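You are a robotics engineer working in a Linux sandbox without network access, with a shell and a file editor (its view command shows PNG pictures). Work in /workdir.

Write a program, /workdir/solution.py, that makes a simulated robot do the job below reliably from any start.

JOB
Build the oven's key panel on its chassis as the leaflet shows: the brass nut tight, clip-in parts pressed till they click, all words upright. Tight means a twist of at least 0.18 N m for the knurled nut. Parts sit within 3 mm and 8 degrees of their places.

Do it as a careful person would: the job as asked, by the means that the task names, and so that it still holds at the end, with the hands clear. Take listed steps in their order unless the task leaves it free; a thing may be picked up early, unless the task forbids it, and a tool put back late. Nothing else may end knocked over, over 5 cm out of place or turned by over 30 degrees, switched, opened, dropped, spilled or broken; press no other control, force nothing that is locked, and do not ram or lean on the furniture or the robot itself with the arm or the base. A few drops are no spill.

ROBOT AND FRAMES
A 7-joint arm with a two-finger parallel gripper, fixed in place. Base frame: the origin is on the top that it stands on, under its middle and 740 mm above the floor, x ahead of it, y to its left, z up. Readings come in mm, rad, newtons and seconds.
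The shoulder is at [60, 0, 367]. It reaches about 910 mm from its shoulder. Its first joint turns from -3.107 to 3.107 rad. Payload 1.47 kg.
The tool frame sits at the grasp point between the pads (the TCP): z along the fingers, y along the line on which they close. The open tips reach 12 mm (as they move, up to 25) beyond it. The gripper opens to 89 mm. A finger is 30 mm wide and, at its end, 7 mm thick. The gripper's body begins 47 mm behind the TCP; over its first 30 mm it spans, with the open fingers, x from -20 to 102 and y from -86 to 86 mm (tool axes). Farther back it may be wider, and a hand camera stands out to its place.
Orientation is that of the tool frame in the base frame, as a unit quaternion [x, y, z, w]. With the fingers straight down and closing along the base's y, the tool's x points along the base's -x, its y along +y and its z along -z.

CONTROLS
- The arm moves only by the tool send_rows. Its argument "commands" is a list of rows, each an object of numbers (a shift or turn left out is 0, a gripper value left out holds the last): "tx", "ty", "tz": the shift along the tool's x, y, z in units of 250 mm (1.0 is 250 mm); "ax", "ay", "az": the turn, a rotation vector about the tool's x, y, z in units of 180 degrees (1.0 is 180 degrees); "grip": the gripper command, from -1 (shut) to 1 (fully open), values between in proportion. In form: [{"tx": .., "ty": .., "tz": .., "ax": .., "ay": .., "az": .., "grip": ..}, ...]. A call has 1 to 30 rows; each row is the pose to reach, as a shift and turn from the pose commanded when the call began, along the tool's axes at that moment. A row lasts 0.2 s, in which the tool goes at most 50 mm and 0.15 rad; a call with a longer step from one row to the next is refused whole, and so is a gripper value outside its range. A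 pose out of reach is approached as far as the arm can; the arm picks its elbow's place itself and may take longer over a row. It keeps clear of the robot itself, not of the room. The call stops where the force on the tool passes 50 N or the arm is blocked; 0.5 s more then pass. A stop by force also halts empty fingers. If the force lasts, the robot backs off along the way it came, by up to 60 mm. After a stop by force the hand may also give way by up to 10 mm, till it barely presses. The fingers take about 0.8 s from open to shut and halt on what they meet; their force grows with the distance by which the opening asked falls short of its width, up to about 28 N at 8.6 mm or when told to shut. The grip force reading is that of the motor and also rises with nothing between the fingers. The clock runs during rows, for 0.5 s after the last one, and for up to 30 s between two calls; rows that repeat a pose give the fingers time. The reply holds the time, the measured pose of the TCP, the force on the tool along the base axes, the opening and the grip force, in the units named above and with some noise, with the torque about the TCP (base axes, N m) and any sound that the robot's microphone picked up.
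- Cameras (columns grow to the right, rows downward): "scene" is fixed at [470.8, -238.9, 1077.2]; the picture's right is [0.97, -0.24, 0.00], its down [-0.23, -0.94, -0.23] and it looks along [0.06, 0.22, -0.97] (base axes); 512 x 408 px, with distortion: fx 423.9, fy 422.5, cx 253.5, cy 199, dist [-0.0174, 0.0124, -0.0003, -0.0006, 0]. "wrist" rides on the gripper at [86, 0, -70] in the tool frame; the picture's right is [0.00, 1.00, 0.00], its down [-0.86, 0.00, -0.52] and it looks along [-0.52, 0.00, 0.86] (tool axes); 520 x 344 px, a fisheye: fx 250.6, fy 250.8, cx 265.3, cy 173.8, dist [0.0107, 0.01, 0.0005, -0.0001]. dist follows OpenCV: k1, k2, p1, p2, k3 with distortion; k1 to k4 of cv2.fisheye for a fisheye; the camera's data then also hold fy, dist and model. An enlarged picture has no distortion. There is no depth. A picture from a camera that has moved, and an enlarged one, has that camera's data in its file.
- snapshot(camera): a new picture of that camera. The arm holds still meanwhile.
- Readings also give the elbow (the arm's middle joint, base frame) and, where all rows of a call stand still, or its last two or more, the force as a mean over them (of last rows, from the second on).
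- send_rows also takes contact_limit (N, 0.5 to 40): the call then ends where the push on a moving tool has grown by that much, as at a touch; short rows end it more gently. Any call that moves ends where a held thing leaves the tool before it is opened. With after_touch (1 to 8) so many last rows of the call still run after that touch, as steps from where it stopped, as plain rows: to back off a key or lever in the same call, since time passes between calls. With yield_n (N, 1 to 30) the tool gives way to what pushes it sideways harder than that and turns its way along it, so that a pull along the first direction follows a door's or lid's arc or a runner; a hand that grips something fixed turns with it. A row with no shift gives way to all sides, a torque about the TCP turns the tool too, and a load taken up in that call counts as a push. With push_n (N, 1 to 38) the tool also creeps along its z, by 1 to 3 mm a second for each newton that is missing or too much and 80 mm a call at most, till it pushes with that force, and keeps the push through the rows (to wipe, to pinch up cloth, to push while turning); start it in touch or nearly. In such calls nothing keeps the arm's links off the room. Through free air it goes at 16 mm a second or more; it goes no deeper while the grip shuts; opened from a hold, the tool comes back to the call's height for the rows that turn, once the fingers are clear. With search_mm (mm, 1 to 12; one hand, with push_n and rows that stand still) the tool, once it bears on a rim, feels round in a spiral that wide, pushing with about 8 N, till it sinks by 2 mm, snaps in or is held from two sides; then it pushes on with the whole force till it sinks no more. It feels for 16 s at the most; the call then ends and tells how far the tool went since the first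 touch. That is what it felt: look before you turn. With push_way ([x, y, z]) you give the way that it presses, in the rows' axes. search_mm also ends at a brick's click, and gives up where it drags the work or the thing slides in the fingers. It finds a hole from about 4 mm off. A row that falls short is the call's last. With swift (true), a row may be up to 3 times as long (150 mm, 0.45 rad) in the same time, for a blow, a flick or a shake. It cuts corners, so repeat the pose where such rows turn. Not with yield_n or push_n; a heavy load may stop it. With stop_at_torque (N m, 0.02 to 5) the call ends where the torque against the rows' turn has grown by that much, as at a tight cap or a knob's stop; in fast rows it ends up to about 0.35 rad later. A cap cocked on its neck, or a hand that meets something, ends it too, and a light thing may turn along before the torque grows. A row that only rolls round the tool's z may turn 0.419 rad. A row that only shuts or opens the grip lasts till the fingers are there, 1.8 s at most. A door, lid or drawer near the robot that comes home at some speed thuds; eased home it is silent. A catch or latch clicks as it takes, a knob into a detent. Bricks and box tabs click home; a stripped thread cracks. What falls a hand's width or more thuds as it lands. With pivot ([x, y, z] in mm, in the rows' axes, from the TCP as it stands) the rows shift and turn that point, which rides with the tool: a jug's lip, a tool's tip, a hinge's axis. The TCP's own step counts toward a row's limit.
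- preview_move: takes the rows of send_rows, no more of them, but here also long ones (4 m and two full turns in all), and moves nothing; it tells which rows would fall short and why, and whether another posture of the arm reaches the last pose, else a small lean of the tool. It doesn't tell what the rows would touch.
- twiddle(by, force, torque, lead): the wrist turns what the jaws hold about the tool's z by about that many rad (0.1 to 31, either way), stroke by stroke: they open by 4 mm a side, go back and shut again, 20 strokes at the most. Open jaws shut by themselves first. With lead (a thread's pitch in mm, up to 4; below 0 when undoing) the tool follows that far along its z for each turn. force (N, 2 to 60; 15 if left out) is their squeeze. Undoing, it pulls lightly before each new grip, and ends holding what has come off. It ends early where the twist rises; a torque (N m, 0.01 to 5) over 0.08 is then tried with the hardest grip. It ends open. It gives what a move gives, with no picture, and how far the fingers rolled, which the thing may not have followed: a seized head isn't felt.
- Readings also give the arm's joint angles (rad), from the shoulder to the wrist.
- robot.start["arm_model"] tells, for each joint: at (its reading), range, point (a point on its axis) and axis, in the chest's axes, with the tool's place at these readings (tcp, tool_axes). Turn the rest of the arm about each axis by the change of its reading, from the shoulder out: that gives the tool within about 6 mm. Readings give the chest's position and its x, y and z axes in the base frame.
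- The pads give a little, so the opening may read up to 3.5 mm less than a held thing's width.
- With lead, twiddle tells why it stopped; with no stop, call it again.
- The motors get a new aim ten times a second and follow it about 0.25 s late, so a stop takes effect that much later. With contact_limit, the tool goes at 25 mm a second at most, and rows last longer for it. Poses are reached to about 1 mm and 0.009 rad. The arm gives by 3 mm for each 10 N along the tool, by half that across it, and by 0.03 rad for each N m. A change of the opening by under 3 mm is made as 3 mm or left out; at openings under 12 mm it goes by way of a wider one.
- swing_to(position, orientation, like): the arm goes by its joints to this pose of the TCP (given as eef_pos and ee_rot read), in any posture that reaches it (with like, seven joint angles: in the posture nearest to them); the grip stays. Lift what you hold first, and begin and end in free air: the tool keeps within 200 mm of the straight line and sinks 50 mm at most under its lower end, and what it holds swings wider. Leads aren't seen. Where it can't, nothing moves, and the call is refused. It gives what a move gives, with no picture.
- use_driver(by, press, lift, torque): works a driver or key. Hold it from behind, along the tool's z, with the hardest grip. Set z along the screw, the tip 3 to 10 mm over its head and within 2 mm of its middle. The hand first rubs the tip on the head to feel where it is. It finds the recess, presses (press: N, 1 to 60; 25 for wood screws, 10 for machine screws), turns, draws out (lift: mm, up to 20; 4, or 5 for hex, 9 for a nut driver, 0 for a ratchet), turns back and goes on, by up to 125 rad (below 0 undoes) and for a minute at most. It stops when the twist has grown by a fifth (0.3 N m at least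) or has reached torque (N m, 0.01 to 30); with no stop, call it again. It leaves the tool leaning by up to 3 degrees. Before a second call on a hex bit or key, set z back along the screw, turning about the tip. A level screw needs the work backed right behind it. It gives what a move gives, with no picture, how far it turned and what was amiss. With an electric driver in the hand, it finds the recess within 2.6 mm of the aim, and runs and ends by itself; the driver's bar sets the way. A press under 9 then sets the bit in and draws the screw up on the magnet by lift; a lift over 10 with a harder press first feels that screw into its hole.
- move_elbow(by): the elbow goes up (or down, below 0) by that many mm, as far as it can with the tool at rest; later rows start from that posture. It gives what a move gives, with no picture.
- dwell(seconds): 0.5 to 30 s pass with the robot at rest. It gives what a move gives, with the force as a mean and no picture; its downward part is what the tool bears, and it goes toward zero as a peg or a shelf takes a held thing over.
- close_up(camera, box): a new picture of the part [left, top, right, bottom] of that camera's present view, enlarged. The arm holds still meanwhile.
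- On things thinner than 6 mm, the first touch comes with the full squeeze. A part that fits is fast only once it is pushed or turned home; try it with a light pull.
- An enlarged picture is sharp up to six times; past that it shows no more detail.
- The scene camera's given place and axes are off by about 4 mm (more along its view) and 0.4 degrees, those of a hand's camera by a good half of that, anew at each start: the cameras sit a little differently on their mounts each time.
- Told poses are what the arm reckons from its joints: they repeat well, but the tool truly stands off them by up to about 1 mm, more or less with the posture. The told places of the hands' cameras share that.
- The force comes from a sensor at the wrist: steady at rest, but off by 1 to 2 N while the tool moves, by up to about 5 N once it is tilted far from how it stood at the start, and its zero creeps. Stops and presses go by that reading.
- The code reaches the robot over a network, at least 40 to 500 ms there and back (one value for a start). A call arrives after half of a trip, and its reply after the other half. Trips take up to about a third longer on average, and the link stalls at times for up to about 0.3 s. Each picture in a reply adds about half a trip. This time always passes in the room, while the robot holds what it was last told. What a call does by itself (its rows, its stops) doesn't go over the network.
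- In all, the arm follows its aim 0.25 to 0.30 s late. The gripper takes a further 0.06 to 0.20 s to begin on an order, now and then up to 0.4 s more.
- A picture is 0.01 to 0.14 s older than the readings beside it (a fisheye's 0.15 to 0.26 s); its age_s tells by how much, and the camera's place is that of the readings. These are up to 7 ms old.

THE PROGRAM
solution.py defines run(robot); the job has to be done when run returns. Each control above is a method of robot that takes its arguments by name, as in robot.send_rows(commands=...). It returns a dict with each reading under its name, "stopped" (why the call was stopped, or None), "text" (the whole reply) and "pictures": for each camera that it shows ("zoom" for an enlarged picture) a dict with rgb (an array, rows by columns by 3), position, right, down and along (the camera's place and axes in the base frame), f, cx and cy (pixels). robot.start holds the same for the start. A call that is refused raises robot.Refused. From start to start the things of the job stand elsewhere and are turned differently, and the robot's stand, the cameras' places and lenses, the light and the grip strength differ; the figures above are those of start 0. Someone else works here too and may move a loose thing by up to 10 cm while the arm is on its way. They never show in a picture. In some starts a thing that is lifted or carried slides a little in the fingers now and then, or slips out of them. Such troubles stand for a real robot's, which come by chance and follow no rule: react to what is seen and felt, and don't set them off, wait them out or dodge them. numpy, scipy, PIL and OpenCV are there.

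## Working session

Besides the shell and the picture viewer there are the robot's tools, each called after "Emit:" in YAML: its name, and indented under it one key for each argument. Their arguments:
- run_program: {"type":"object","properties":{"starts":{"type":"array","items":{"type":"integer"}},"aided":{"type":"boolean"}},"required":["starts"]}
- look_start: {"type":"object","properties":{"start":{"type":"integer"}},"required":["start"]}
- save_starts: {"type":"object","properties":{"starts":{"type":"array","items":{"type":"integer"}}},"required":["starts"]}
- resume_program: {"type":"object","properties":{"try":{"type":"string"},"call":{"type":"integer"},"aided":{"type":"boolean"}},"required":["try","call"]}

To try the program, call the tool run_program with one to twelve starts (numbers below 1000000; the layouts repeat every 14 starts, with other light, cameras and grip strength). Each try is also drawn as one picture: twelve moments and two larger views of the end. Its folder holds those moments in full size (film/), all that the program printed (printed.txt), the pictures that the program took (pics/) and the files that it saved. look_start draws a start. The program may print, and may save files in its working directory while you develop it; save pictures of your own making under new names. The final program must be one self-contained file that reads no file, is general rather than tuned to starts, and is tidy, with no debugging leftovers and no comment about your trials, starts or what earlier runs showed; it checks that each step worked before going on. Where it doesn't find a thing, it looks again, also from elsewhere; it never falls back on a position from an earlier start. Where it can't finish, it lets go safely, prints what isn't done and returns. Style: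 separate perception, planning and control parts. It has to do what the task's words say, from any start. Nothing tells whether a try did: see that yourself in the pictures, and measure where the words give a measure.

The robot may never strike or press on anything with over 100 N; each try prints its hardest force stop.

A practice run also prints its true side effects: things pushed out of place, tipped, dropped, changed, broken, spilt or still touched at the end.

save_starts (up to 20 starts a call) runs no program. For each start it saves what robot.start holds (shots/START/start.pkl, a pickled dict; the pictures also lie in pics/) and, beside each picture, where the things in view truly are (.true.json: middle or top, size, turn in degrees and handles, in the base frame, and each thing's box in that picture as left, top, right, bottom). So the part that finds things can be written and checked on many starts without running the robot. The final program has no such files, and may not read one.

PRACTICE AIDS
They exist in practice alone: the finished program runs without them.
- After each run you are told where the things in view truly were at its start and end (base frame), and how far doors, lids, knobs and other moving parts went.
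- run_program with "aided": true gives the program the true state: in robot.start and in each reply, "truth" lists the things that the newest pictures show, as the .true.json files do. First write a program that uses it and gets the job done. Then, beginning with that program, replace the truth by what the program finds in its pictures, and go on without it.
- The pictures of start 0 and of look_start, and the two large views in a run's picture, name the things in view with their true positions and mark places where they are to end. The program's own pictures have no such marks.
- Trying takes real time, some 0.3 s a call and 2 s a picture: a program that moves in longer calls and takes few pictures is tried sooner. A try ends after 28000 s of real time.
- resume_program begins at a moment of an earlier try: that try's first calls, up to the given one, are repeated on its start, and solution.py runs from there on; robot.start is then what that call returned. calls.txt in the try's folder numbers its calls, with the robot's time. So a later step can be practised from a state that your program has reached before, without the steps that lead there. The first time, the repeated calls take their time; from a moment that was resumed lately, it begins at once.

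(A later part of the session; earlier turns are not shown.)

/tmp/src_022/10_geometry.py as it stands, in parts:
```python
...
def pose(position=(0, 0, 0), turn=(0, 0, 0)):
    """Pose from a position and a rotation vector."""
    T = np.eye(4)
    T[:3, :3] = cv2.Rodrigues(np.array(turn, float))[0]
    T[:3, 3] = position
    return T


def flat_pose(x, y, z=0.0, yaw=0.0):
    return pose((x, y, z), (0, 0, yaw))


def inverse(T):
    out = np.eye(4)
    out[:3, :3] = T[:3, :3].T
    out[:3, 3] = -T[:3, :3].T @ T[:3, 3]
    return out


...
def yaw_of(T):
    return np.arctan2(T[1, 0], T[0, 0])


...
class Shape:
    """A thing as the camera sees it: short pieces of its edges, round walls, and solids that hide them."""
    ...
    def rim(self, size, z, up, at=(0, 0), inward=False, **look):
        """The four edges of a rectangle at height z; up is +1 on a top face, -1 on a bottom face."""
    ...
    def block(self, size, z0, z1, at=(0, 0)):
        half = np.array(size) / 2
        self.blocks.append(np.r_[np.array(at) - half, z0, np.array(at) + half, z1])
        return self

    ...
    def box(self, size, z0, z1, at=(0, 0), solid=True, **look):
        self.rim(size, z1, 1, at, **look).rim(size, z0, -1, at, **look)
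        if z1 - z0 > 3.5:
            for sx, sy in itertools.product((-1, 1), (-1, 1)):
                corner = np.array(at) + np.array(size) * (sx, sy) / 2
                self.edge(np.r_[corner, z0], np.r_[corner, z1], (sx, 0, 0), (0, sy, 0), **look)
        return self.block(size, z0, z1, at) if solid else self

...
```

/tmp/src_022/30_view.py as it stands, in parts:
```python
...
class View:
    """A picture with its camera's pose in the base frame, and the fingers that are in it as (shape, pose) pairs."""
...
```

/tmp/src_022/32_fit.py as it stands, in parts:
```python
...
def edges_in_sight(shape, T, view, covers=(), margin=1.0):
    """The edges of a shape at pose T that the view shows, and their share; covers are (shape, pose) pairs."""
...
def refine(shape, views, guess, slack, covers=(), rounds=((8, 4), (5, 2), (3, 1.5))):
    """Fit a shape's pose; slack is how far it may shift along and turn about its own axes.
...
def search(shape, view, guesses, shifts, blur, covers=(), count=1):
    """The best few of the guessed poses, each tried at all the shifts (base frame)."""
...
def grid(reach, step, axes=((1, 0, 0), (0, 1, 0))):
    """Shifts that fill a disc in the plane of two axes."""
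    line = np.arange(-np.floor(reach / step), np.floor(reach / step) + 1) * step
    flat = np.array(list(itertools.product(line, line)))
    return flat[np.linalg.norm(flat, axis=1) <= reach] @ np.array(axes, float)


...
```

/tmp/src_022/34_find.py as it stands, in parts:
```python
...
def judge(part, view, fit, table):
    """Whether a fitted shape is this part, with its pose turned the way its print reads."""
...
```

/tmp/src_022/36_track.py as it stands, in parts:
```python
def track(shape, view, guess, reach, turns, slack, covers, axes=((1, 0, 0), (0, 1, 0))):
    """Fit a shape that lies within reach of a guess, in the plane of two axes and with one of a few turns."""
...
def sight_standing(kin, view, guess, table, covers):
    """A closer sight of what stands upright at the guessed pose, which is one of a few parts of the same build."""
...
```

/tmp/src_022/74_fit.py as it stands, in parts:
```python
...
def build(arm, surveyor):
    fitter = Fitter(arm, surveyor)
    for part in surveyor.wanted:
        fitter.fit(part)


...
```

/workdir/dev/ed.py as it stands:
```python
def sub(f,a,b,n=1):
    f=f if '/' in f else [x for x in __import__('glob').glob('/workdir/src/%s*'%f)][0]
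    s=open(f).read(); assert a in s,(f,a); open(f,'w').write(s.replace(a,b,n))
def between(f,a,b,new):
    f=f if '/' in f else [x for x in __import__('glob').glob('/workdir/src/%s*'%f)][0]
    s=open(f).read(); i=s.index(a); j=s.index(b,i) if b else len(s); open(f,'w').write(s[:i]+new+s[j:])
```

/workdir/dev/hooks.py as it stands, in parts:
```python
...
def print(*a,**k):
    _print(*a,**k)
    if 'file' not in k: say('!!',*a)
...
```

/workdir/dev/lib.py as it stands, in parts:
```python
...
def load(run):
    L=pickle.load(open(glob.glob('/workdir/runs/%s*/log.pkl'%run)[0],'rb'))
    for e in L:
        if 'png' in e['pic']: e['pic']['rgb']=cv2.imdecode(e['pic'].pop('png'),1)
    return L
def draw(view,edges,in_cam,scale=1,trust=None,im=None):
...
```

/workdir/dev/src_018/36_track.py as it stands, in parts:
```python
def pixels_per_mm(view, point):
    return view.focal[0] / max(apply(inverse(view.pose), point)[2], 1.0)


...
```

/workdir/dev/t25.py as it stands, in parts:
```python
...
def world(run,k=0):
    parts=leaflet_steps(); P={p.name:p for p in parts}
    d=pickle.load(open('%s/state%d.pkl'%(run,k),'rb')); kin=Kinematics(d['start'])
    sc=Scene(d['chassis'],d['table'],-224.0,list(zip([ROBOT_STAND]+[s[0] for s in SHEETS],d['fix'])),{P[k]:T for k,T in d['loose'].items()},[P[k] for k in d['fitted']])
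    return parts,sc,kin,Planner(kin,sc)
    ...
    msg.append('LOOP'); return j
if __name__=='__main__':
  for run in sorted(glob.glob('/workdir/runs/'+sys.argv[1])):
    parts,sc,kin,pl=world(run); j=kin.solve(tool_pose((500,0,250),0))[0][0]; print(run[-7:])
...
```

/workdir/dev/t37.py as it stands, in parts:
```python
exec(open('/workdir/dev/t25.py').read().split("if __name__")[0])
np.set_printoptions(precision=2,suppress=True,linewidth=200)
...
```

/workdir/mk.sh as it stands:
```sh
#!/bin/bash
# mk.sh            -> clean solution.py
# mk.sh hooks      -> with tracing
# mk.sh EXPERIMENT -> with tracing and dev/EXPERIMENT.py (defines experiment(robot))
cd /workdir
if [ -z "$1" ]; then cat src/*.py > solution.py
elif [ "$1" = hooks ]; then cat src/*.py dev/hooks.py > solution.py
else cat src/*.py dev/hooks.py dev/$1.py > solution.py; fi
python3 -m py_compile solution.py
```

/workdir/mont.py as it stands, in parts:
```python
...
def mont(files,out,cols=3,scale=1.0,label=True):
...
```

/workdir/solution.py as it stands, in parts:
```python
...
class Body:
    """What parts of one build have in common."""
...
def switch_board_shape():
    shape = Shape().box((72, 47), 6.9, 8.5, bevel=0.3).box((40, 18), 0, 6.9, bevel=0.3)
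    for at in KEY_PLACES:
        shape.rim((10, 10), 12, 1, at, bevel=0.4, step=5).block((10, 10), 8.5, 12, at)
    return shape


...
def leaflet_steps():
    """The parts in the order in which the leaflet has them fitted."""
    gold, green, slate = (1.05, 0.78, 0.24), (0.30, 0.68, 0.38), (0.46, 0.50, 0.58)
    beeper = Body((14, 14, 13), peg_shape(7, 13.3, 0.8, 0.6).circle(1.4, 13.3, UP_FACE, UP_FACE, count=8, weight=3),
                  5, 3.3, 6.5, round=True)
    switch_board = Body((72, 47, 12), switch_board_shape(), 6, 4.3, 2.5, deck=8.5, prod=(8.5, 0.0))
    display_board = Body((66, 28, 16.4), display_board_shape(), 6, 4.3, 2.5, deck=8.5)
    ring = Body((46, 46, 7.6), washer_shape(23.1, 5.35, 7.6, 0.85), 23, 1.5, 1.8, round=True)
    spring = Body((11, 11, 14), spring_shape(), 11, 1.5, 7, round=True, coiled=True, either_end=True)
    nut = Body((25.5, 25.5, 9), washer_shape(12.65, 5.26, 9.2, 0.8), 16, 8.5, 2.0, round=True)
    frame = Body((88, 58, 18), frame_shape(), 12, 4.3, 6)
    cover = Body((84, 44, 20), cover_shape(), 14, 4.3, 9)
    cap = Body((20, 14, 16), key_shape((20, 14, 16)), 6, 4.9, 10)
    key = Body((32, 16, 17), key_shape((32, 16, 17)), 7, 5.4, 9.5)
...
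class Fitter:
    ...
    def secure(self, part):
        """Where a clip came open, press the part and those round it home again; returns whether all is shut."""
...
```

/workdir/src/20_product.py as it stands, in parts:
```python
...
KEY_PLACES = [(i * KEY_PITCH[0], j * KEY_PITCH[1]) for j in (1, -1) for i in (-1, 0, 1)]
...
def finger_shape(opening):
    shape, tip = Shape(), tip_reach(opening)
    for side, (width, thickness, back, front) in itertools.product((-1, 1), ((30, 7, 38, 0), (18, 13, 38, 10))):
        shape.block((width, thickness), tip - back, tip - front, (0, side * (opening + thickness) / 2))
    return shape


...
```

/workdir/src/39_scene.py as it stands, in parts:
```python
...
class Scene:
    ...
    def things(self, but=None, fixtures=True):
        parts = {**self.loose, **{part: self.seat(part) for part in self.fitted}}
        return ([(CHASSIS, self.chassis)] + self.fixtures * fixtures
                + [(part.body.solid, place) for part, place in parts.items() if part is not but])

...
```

View /workdir/v/a.png

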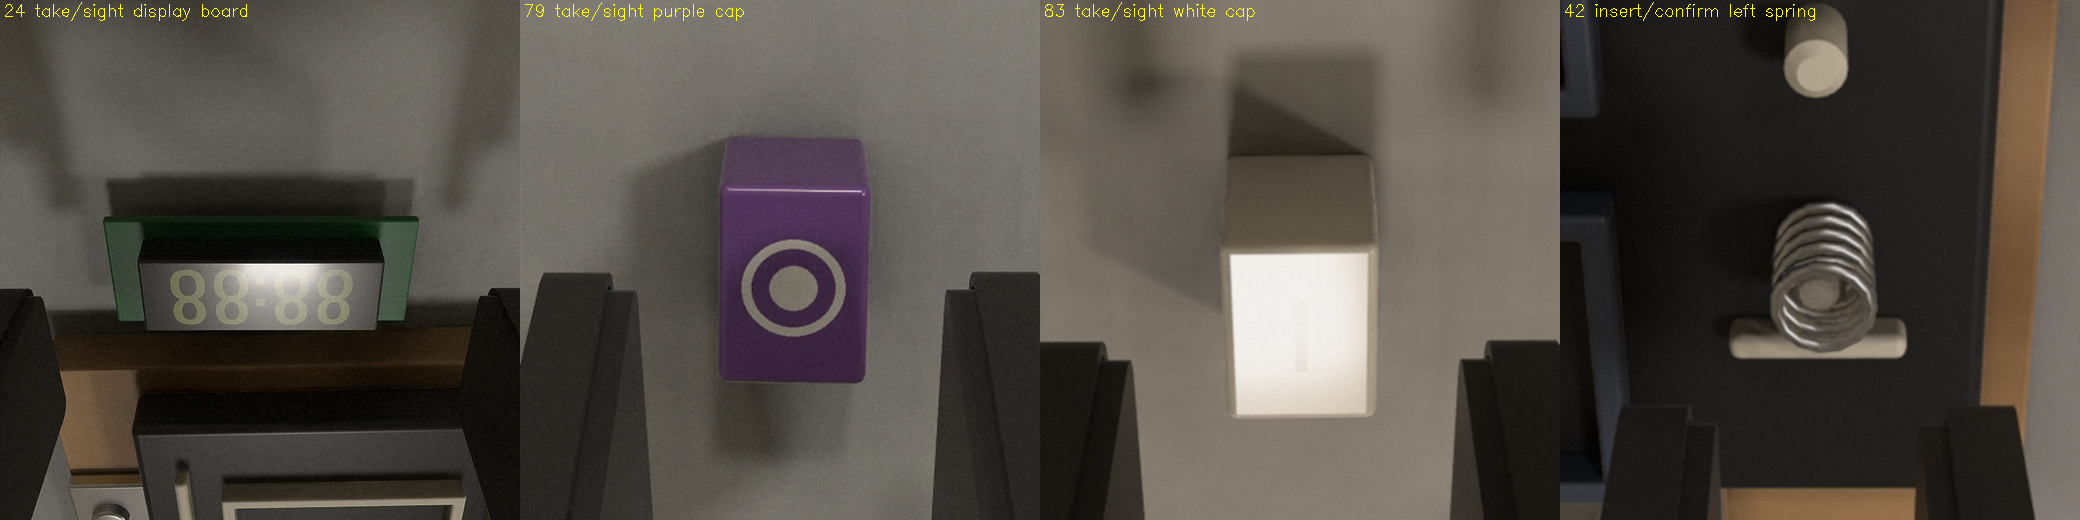

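```bash
cd /workdir && export OMP_NUM_THREADS=1; sed -n '/377 close_up/,+32p' runs/023_start58/trace.txt | grep -E "sight|hunt |look_for " | grep -v -E "close_up|send_rows"; cat > dev/t38.py <<'EOF'
exec(open('/workdir/dev/t25.py').read().split("if __name__")[0])
def sight_case(run,i,L=None):
    parts,sc,kin,pl=world('/workdir/runs/'+run); P={p.name:p for p in parts}
    e=(L or load(run))[i]
    sc.loose={P[k]:T for k,T in e['loose'].items()}; sc.fitted=[P[k] for k in e['fitted']]; sc.chassis=e['chassis']; part=P[e['tag'].split(' ',1)[1]]
    return part,sc,View(e['pic'],e['corr'],[(finger_shape(e['o']),e['tool'])]),parts
if __name__=='__main__':
    part,sc,view,parts=sight_case('023_start58',79); guess=sc.loose[part]; body=part.body; covers=sc.things(part)
    s=sight_standing([part],view,guess,sc.table,covers); ims=[]
    f=refine(body.shape,[view],guess,(2, 2, 0.2, 0.002, 0.002, 0.05),covers,((14,6),(8,3),(4,2),(3,1.5))); print(f.score,f.pose[:3,3]-guess[:3,3],judge(part,view,f,sc.table).quality,s.quality)
    for T in (guess,s.pose,f.pose):
        ims.append(draw(view,edges_in_sight(body.shape,T,view,covers)[0],inverse(view.pose)@T))
    mont(ims,'v/a.png',3,1)
EOF
python3 dev/t38.py
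```

```text
  sight purple cap  q 0.41 False [-4.82  2.85] -1.4 at [754.91 193.52  -0.02]
  hunt purple cap 4 at [759.72 190.67  18.  ] q 0.93 True centre [759.82 189.95   8.  ] up [-0.  0.  1.]
look_for purple cap [759.82 189.95   0.  ] up [-0.  0.  1.] True
  sight purple cap  q 0.58 False [-0.03 -0.13] 0.1 at [759.79 189.82   0.  ]
0.7240006681709674 [-0.34 -0.37 -0.09] 0.7540006681709674 0.4072651674484902
```

View /workdir/v/a.png

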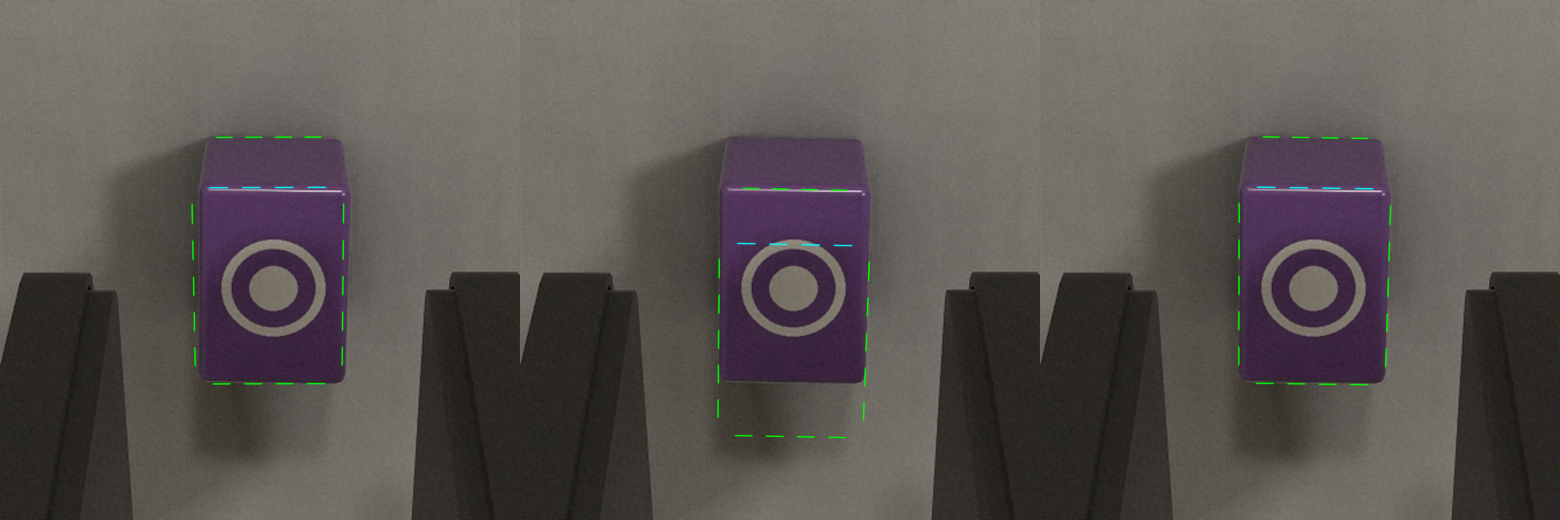

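```bash
cd /workdir && export OMP_NUM_THREADS=1; cat > /tmp/e1.py <<'EOF'
exec(open('dev/ed.py').read())
between('36','def track(','def has_slid','''def sight_standing(kin, view, guess, table, covers, reach=10.0):
    """A closer sight of what stands upright within reach of the guessed pose, which is one of a few parts of the same build."""
    body, scale = kin[0].body, view.pixels_per_mm(guess[:3, 3])
    step = max(reach / 9, 1.5 / scale)
    turned = [guess @ flat_pose(0, 0, 0, turn) for turn in np.radians((0,) if body.round else np.arange(-9, 10, 3))]
    starts = [guess] + search(body.shape, view, turned, grid(reach, step), round(0.7 * step * scale), covers, 3)
    rounds = ((max(4, 1.2 * step * scale), max(3, 0.5 * scale)), (6, 3), (4, 2), (3, 1.5))
    fits = [refine(body.shape, [view], start, (2, 2, 0.2, 0.002, 0.002, 0.05), covers, rounds) for start in starts]
    fit = max(fits, key=lambda fit: fit.score)
    fit.pose = flat_pose(*fit.pose[:2, 3], guess[2, 3], yaw_of(fit.pose))
    return max((judge(part, view, fit, table) for part in kin), key=lambda sighting: sighting.quality)


''')
EOF
grep -n "track(" src/*.py; cp src/36_track.py /tmp/old36.py; python3 /tmp/e1.py; cat > dev/t39.py <<'EOF'
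exec(open('/workdir/dev/t38.py').read().split("\nif __name__")[0])
new=sight_standing; exec(open('/tmp/old36.py').read()); old=sight_standing
for run in sorted(glob.glob('/workdir/runs/'+sys.argv[1])):
    run=run.split('/')[-1]; L=load(run); n=0; t=0
    for i,e in enumerate(L):
        if 'take/sight' in e['tag']:
            part,sc,view,parts=sight_case(run,i,L); a=old([part],view,sc.loose[part],sc.table,sc.things(part)); t0=time.time(); b=new([part],view,sc.loose[part],sc.table,sc.things(part)); t+=time.time()-t0; n+=1
            d=np.linalg.norm((a.pose-b.pose)[:2,3])
            if d>0.25 or abs(a.quality-b.quality)>0.05: print(run,i,part.name,'q %.2f -> %.2f'%(a.quality,b.quality),a.legible,b.legible,'moved %.2f'%d,(b.pose-sc.loose[part])[:2,3],flush=True)
    print(run,n,'%.2fs each'%(t/n),flush=True)
EOF
timeout 560 python3 dev/t39.py '023_*'
```

```text
src/36_track.py:3:def track(shape, view, guess, reach, turns, slack, covers, axes=((1, 0, 0), (0, 1, 0))):
src/36_track.py:18:    fit = track(body.shape, view, guess, 10, turns, (2, 2, 0.2, 0.002, 0.002, 0.05), covers)
023_start56 27 switch board q 0.69 -> 0.79 True True moved 0.93 [-1.14  0.31]
023_start56 28 switch board q 0.64 -> 0.66 True True moved 0.29 [ 2.06 -0.58]
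023_start56 46 left spring q 0.59 -> 0.58 True True moved 0.44 [-0.95 -0.3 ]
023_start56 77 yellow cap q 0.74 -> 0.88 True True moved 0.34 [0.54 0.48]
023_start56 81 white cap q 0.79 -> 0.89 True True moved 0.05 [-0.87 -0.1 ]
023_start56 98 STOP key q 0.60 -> 0.76 True True moved 0.73 [-0.61 -0.39]
023_start56 103 OPEN key q 0.67 -> 0.70 True True moved 0.70 [0.27 0.93]
023_start56 26 0.07s each
023_start57 27 switch board q 0.63 -> 0.68 True True moved 1.30 [-0.45 -0.34]
023_start57 40 left spring q 0.50 -> 0.59 True True moved 0.16 [-0.96  0.32]
023_start57 71 yellow cap q 0.79 -> 0.83 True True moved 0.30 [-0.56  0.43]
023_start57 75 white cap q 0.64 -> 0.74 True True moved 0.33 [-0.9  0.5]
023_start57 85 black cap q 0.79 -> 0.70 True True moved 0.50 [-0.22  0.28]
023_start57 99 STOP key q 0.83 -> 0.82 True True moved 0.42 [-0.64 -0.19]
023_start57 28 0.06s each
023_start58 30 display board q 0.57 -> 0.62 True True moved 0.71 [0.56 0.49]
023_start58 43 right spring q 0.50 -> 0.53 True True moved 1.03 [-0.54 -0.61]
023_start58 44 right spring q 0.57 -> 0.49 True True moved 1.76 [ 0.14 -0.01]
023_start58 67 orange cap q 0.74 -> 0.84 True True moved 0.38 [-0.66 -0.66]
023_start58 79 purple cap q 0.41 -> 0.75 False True moved 5.51 [-0.34 -0.37]
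023_start58 84 purple cap q 0.58 -> 0.63 False False moved 0.04 [ 0.   -0.15]
023_start58 31 0.06s each
023_start59 16 beeper q 0.44 -> 0.51 True True moved 0.28 [0.87 0.66]
023_start59 24 switch board q 0.22 -> 0.41 True True moved 0.23 [-0.19 -0.24]
023_start59 39 left spring q 0.53 -> 0.34 True True moved 4.99 [-4.78 -1.45]
023_start59 65 orange cap q 0.82 -> 0.89 True True moved 0.24 [-0.37 -1.62]
023_start59 69 yellow cap q 0.61 -> 0.71 True True moved 0.35 [ 0.3  -2.64]
023_start59 89 STOP key q 0.72 -> 0.82 True True moved 0.40 [-0.59 -1.61]
023_start59 28 0.06s each
023_start60 19 switch board q 0.70 -> 0.71 True True moved 1.46 [-0.35 -0.71]
023_start60 63 yellow cap q 0.78 -> 0.74 True True moved 0.29 [ 1.12 -0.77]
023_start60 72 purple cap q 0.52 -> 0.79 True True moved 0.50 [ 0.62 -0.97]
023_start60 76 black cap q 0.81 -> 0.89 True True moved 0.41 [-0.68  0.04]
023_start60 80 START key q 0.75 -> 0.68 True True moved 0.24 [-0.35  0.63]
023_start60 24 0.06s each
023_start61 31 display board q 0.65 -> 0.65 True True moved 0.49 [ 0.38 -0.41]
023_start61 44 right spring q 0.52 -> 0.69 True True moved 0.75 [-0.03 -0.47]
023_start61 71 yellow cap q 0.77 -> 0.85 True True moved 0.02 [-0.21 -0.48]
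023_start61 88 START key q 0.84 -> 0.89 True True moved 0.46 [ 0.55 -0.3 ]
023_start61 92 STOP key q 0.83 -> 0.90 True True moved 0.41 [ 0.47 -0.22]
023_start61 29 0.06s each
023_start62 31 left spring q 0.57 -> 0.71 True True moved 0.26 [-0.21 -0.6 ]
023_start62 53 blue cap q 0.77 -> 0.87 True True moved 0.06 [-0.1  -0.16]
023_start62 66 white cap q 0.63 -> 0.76 True True moved 0.80 [-0.65 -0.19]
023_start62 70 purple cap q 0.63 -> 0.86 True True moved 0.69 [-0.48  0.37]
023_start62 24 0.05s each
023_start63 42 left spring q 0.59 -> 0.65 True True moved 0.82 [-0.59 -0.09]
023_start63 67 orange cap q 0.82 -> 0.87 True True moved 0.27 [-0.93  0.66]
023_start63 93 STOP key q 0.81 -> 0.89 True True moved 0.36 [0.67 0.46]
023_start63 25 0.06s each
023_start64 28 scale ring q 0.02 -> 0.06 True True moved 8.70 [-8.3  -1.53]
023_start64 72 yellow cap q 0.75 -> 0.87 True True moved 0.25 [-0.69 -1.39]
023_start64 76 white cap q 0.81 -> 0.89 True True moved 0.34 [-0.39 -1.2 ]
023_start64 77 white cap q 0.76 -> 0.87 True True moved 0.05 [0.09 0.86]
023_start64 93 STOP key q 0.81 -> 0.89 True True moved 0.45 [-0.35 -0.71]
023_start64 24 0.05s each
023_start65 47 right spring q -0.07 -> -0.05 True True moved 0.42 [-0.43  2.27]
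023_start65 24 0.05s each
023_start67 34 switch board q 0.73 -> 0.76 True True moved 0.58 [-0.34 -0.34]
023_start67 38 display board q 0.71 -> 0.75 True True moved 0.60 [-0.45 -0.15]
023_start67 47 left spring q 0.53 -> 0.55 True True moved 0.69 [-0.41 -1.7 ]
023_start67 52 right spring q 0.54 -> 0.67 True True moved 0.19 [-0.43 -1.35]
023_start67 93 purple cap q 0.72 -> 0.77 True True moved 0.08 [1.05 0.31]
023_start67 26 0.05s each
023_start68 24 beeper q 0.48 -> 0.56 True True moved 0.21 [ 0.63 -1.25]
023_start68 28 switch board q 0.75 -> 0.75 True True moved 0.43 [-0.56 -0.32]
023_start68 42 left spring q 0.43 -> 0.56 True True moved 0.84 [-0.62  0.69]
023_start68 49 right spring q 0.58 -> 0.51 True True moved 0.14 [-0.33 -4.61]
023_start68 78 yellow cap q 0.70 -> 0.79 True True moved 0.39 [-0.53  0.07]
023_start68 91 black cap q 0.73 -> 0.83 True True moved 0.43 [ 0.01 -0.76]
023_start68 26 0.05s each
```

```bash
cd /workdir && export OMP_NUM_THREADS=1; cat > /tmp/e1.py <<'EOF'
exec(open('dev/ed.py').read())
between('36','    starts = [guess] + search','def has_slid','''    starts = [guess] + search(body.shape, view, turned, grid(reach, step), round(0.7 * step * scale), covers, 3)
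    sightings = []
    for start, spread in itertools.product(starts, (3, 6)):
        fit = refine(body.shape, [view], start, (2, 2, 0.2, 0.002, 0.002, 0.05), covers,
                     ((max(4, 1.2 * step * scale), spread), (spread + 1, 2), (3, 1.5)))
        fit.pose = flat_pose(*fit.pose[:2, 3], guess[2, 3], yaw_of(fit.pose))
        sightings += [judge(part, view, fit, table) for part in kin]
    return max(sightings, key=lambda sighting: sighting.quality)


''')
EOF
python3 /tmp/e1.py; timeout 500 python3 dev/t39.py '023_*' | awk '/each/ || $0 ~ /moved [1-9]/ || $0 ~ /moved 0\.[6-9]/'; cat > dev/t40.py <<'EOF'
exec(open('/workdir/dev/t38.py').read().split("\nif __name__")[0])
new=sight_standing; exec(open('/tmp/old36.py').read()); old=sight_standing; ims=[]
for run,i in (('023_start57',27),('023_start60',19),('023_start58',44),('023_start56',27)):
    part,sc,view,parts=sight_case(run,i)
    for f in (old,new):
        T=f([part],view,sc.loose[part],sc.table,sc.things(part)).pose
        ims.append(draw(view,edges_in_sight(part.body.shape,T,view)[0],inverse(view.pose)@T))
mont(ims,'v/a.png',4,1)
EOF
python3 dev/t40.py
```

```text
023_start56 27 switch board q 0.69 -> 0.79 True True moved 0.93 [-1.14  0.31]
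023_start56 50 right spring q 0.51 -> 0.64 True True moved 0.69 [-0.28 -1.49]
023_start56 98 STOP key q 0.60 -> 0.78 True True moved 0.73 [-0.62 -0.39]
023_start56 103 OPEN key q 0.67 -> 0.69 True True moved 0.85 [0.34 1.07]
023_start56 26 0.11s each
023_start57 27 switch board q 0.63 -> 0.68 True True moved 1.30 [-0.45 -0.34]
023_start57 28 0.11s each
023_start58 30 display board q 0.57 -> 0.62 True True moved 0.71 [0.56 0.49]
023_start58 43 right spring q 0.50 -> 0.62 True True moved 1.47 [-0.79 -0.23]
023_start58 79 purple cap q 0.41 -> 0.75 False True moved 5.51 [-0.34 -0.37]
023_start58 31 0.11s each
023_start59 26 switch board q 0.70 -> 0.71 True True moved 1.05 [ 0.04 -1.3 ]
023_start59 31 display board q 0.59 -> 0.59 True True moved 0.72 [ 0.9  -1.28]
023_start59 28 0.11s each
023_start60 19 switch board q 0.70 -> 0.71 True True moved 1.46 [-0.35 -0.71]
023_start60 24 0.10s each
023_start61 32 display board q 0.73 -> 0.80 True True moved 0.61 [-0.54  0.49]
023_start61 44 right spring q 0.52 -> 0.69 True True moved 0.75 [-0.02 -0.47]
023_start61 29 0.10s each
023_start62 66 white cap q 0.63 -> 0.76 True True moved 0.80 [-0.65 -0.19]
023_start62 70 purple cap q 0.63 -> 0.86 True True moved 0.70 [-0.48  0.37]
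023_start62 24 0.10s each
023_start63 42 left spring q 0.59 -> 0.65 True True moved 0.82 [-0.59 -0.1 ]
023_start63 25 0.11s each
023_start64 23 display board q 0.81 -> 0.83 True True moved 0.65 [-0.05 -0.42]
023_start64 28 scale ring q 0.02 -> 0.06 True True moved 5.93 [-9.41  2.33]
023_start64 24 0.11s each
023_start65 24 0.10s each
023_start67 38 display board q 0.71 -> 0.75 True True moved 0.60 [-0.45 -0.15]
023_start67 47 left spring q 0.53 -> 0.55 True True moved 0.72 [-0.43 -1.68]
023_start67 26 0.09s each
023_start68 42 left spring q 0.43 -> 0.55 True True moved 0.85 [-0.62  0.69]
023_start68 26 0.09s each
```

View /workdir/v/a.png

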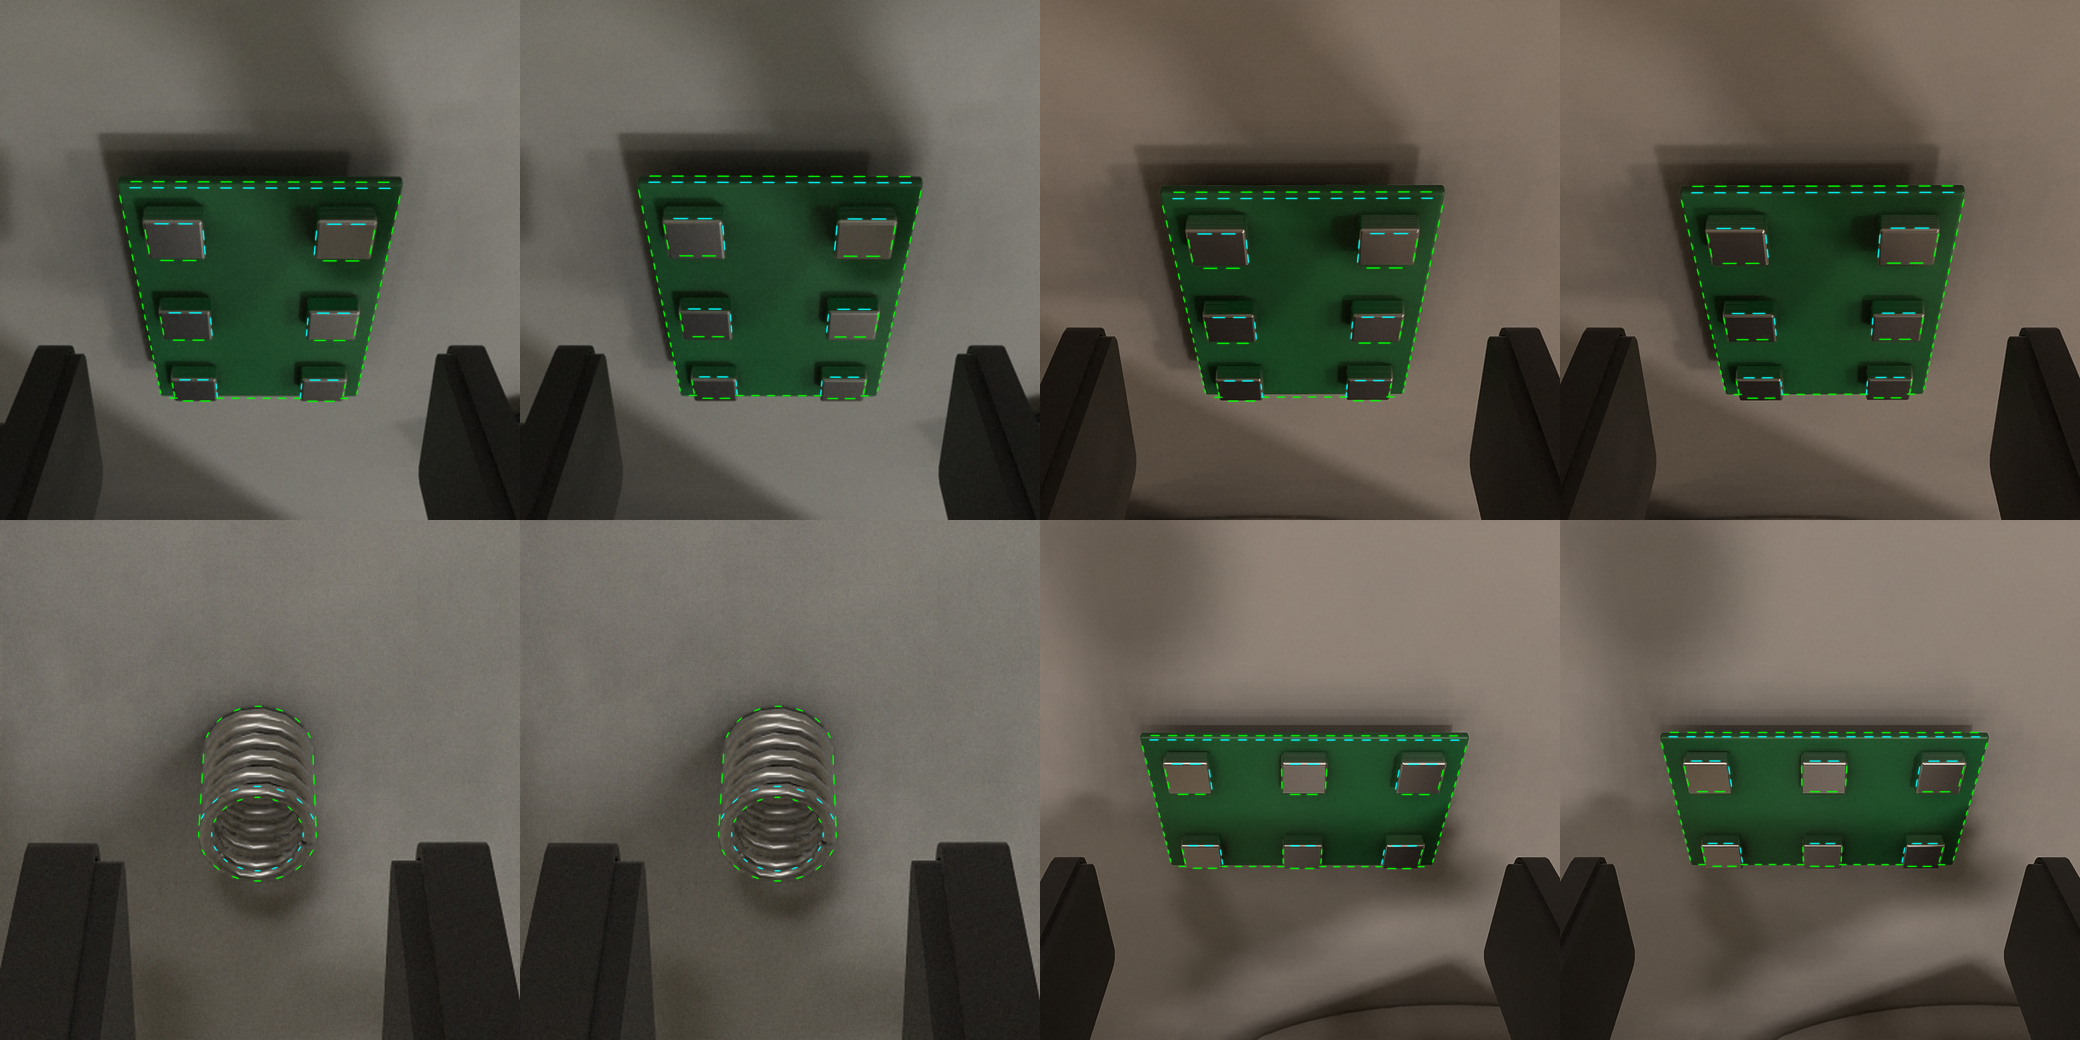

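```bash
cd /workdir && export OMP_NUM_THREADS=1; cat > dev/t41.py <<'EOF'
exec(open('/workdir/dev/t38.py').read().split("\nif __name__")[0])
cases=[]
for run in sorted(glob.glob('/workdir/runs/023_*')):
    run=run.split('/')[-1]; L=load(run)
    for i,e in enumerate(L):
        if 'take/sight' in e['tag'] and 'board' in e['tag']: cases.append(sight_case(run,i,L))
def sb(h,w,z0=6.9,z1=8.5):
    shape = Shape().box((72, 47), z0, z1, bevel=0.3).box((40, 18), 0, z0, bevel=0.3)
    for at in KEY_PLACES: shape.rim((w, w), h, 1, at, bevel=0.4, step=5).block((w, w), z1, h, at)
    return shape
def db(h,z0=6.9,z1=8.5):
    shape = Shape().box((66, 28), z0, z1, bevel=0.3)
    return shape.box((49.5, 18.8), z1, h, bevel=0.3).box((50, 18), 0, z0, bevel=0.3)
def test(name,shape):
    q=[]
    for part,sc,view,parts in cases:
        if part.name==name:
            part.body.shape=shape; q.append(sight_standing([part],view,sc.loose[part],sc.table,sc.things(part)).quality)
    return np.median(q),np.mean(q)
for h in (12,12.5,13,13.5,14):
    print(h,[ '%.3f/%.3f'%test('switch board',sb(h,w)) for w in (10,10.5)],flush=True)
for z in (6.5,7.0,7.5):
    print('z',z,[ '%.3f/%.3f'%test('switch board',sb(z+1.6+d,10,z,z+1.6)) for d in (4,4.5)],[ '%.3f/%.3f'%test('display board',db(z+1.6+d,z,z+1.6)) for d in (7.5,8,8.5)],flush=True)
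EOF
timeout 560 python3 dev/t41.py
```

```text
12 ['0.757/0.738', '0.774/0.752']
12.5 ['0.826/0.801', '0.772/0.753']
13 ['0.764/0.750', '0.692/0.682']
13.5 ['0.743/0.714', '0.665/0.631']
14 ['0.690/0.659', '0.643/0.616']
z 6.5 ['0.822/0.801', '0.778/0.750'] ['0.751/0.670', '0.775/0.701', '0.749/0.710']
z 7.0 ['0.824/0.800', '0.765/0.746'] ['0.732/0.670', '0.761/0.701', '0.729/0.696']
z 7.5 ['0.802/0.787', '0.749/0.728'] ['0.681/0.640', '0.707/0.683', '0.664/0.656']
```

```bash
cd /workdir && export OMP_NUM_THREADS=1; cat > /tmp/e1.py <<'EOF'
exec(open('dev/ed.py').read())
sub('20','shape.rim((10, 10), 12, 1, at, bevel=0.4, step=5).block((10, 10), 8.5, 12, at)','shape.rim((10, 10), 12.5, 1, at, bevel=0.4, step=5).block((10, 10), 8.5, 12.5, at)')
sub('20','Body((72, 47, 12),','Body((72, 47, 12.5),')
EOF
python3 /tmp/e1.py; ./mk.sh hooks; python3 -m pyflakes solution.py 2>&1 | head; timeout 500 python3 dev/t25.py '023_start6[018]'
```

```text
python3.13: No module named pyflakes
start60
   switch board [178. 184.] | I c17.2 p-20 1.5s spot 0.1s p-20 second NO PATH 1.1s | D c0.3 p0 0.1s 15 rows 222mm top 45 q2 0.0 q4 0.0 0.1s
start61
   right spring [ 155. -138.] | I c12.2 p-20 0.6s spot 0.1s p-20 second 20 rows 392mm top 85 q2 -0.0 q4 -0.1 0.6s | D c0.2 p0 0.1s 9 rows 122mm top 45 q2 0.0 q4 0.0 0.0s
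   OPEN key [157.  40.] | I c17.7 p55 1.7s spot 14.0s p55 second NO PATH 5.6s | D c1.1 p0 0.2s 12 rows 198mm top 50 q2 0.0 q4 0.0 0.1s
start68
   beeper [151.  30.] | I c17.3 p55 5.3s spot 11.2s p55 second 25 rows 459mm top 58 q2 0.0 q4 1.1 1.7s | D c0.5 p0 0.2s 26 rows 251mm top 40 q2 0.0 q4 0.0 0.1s
```

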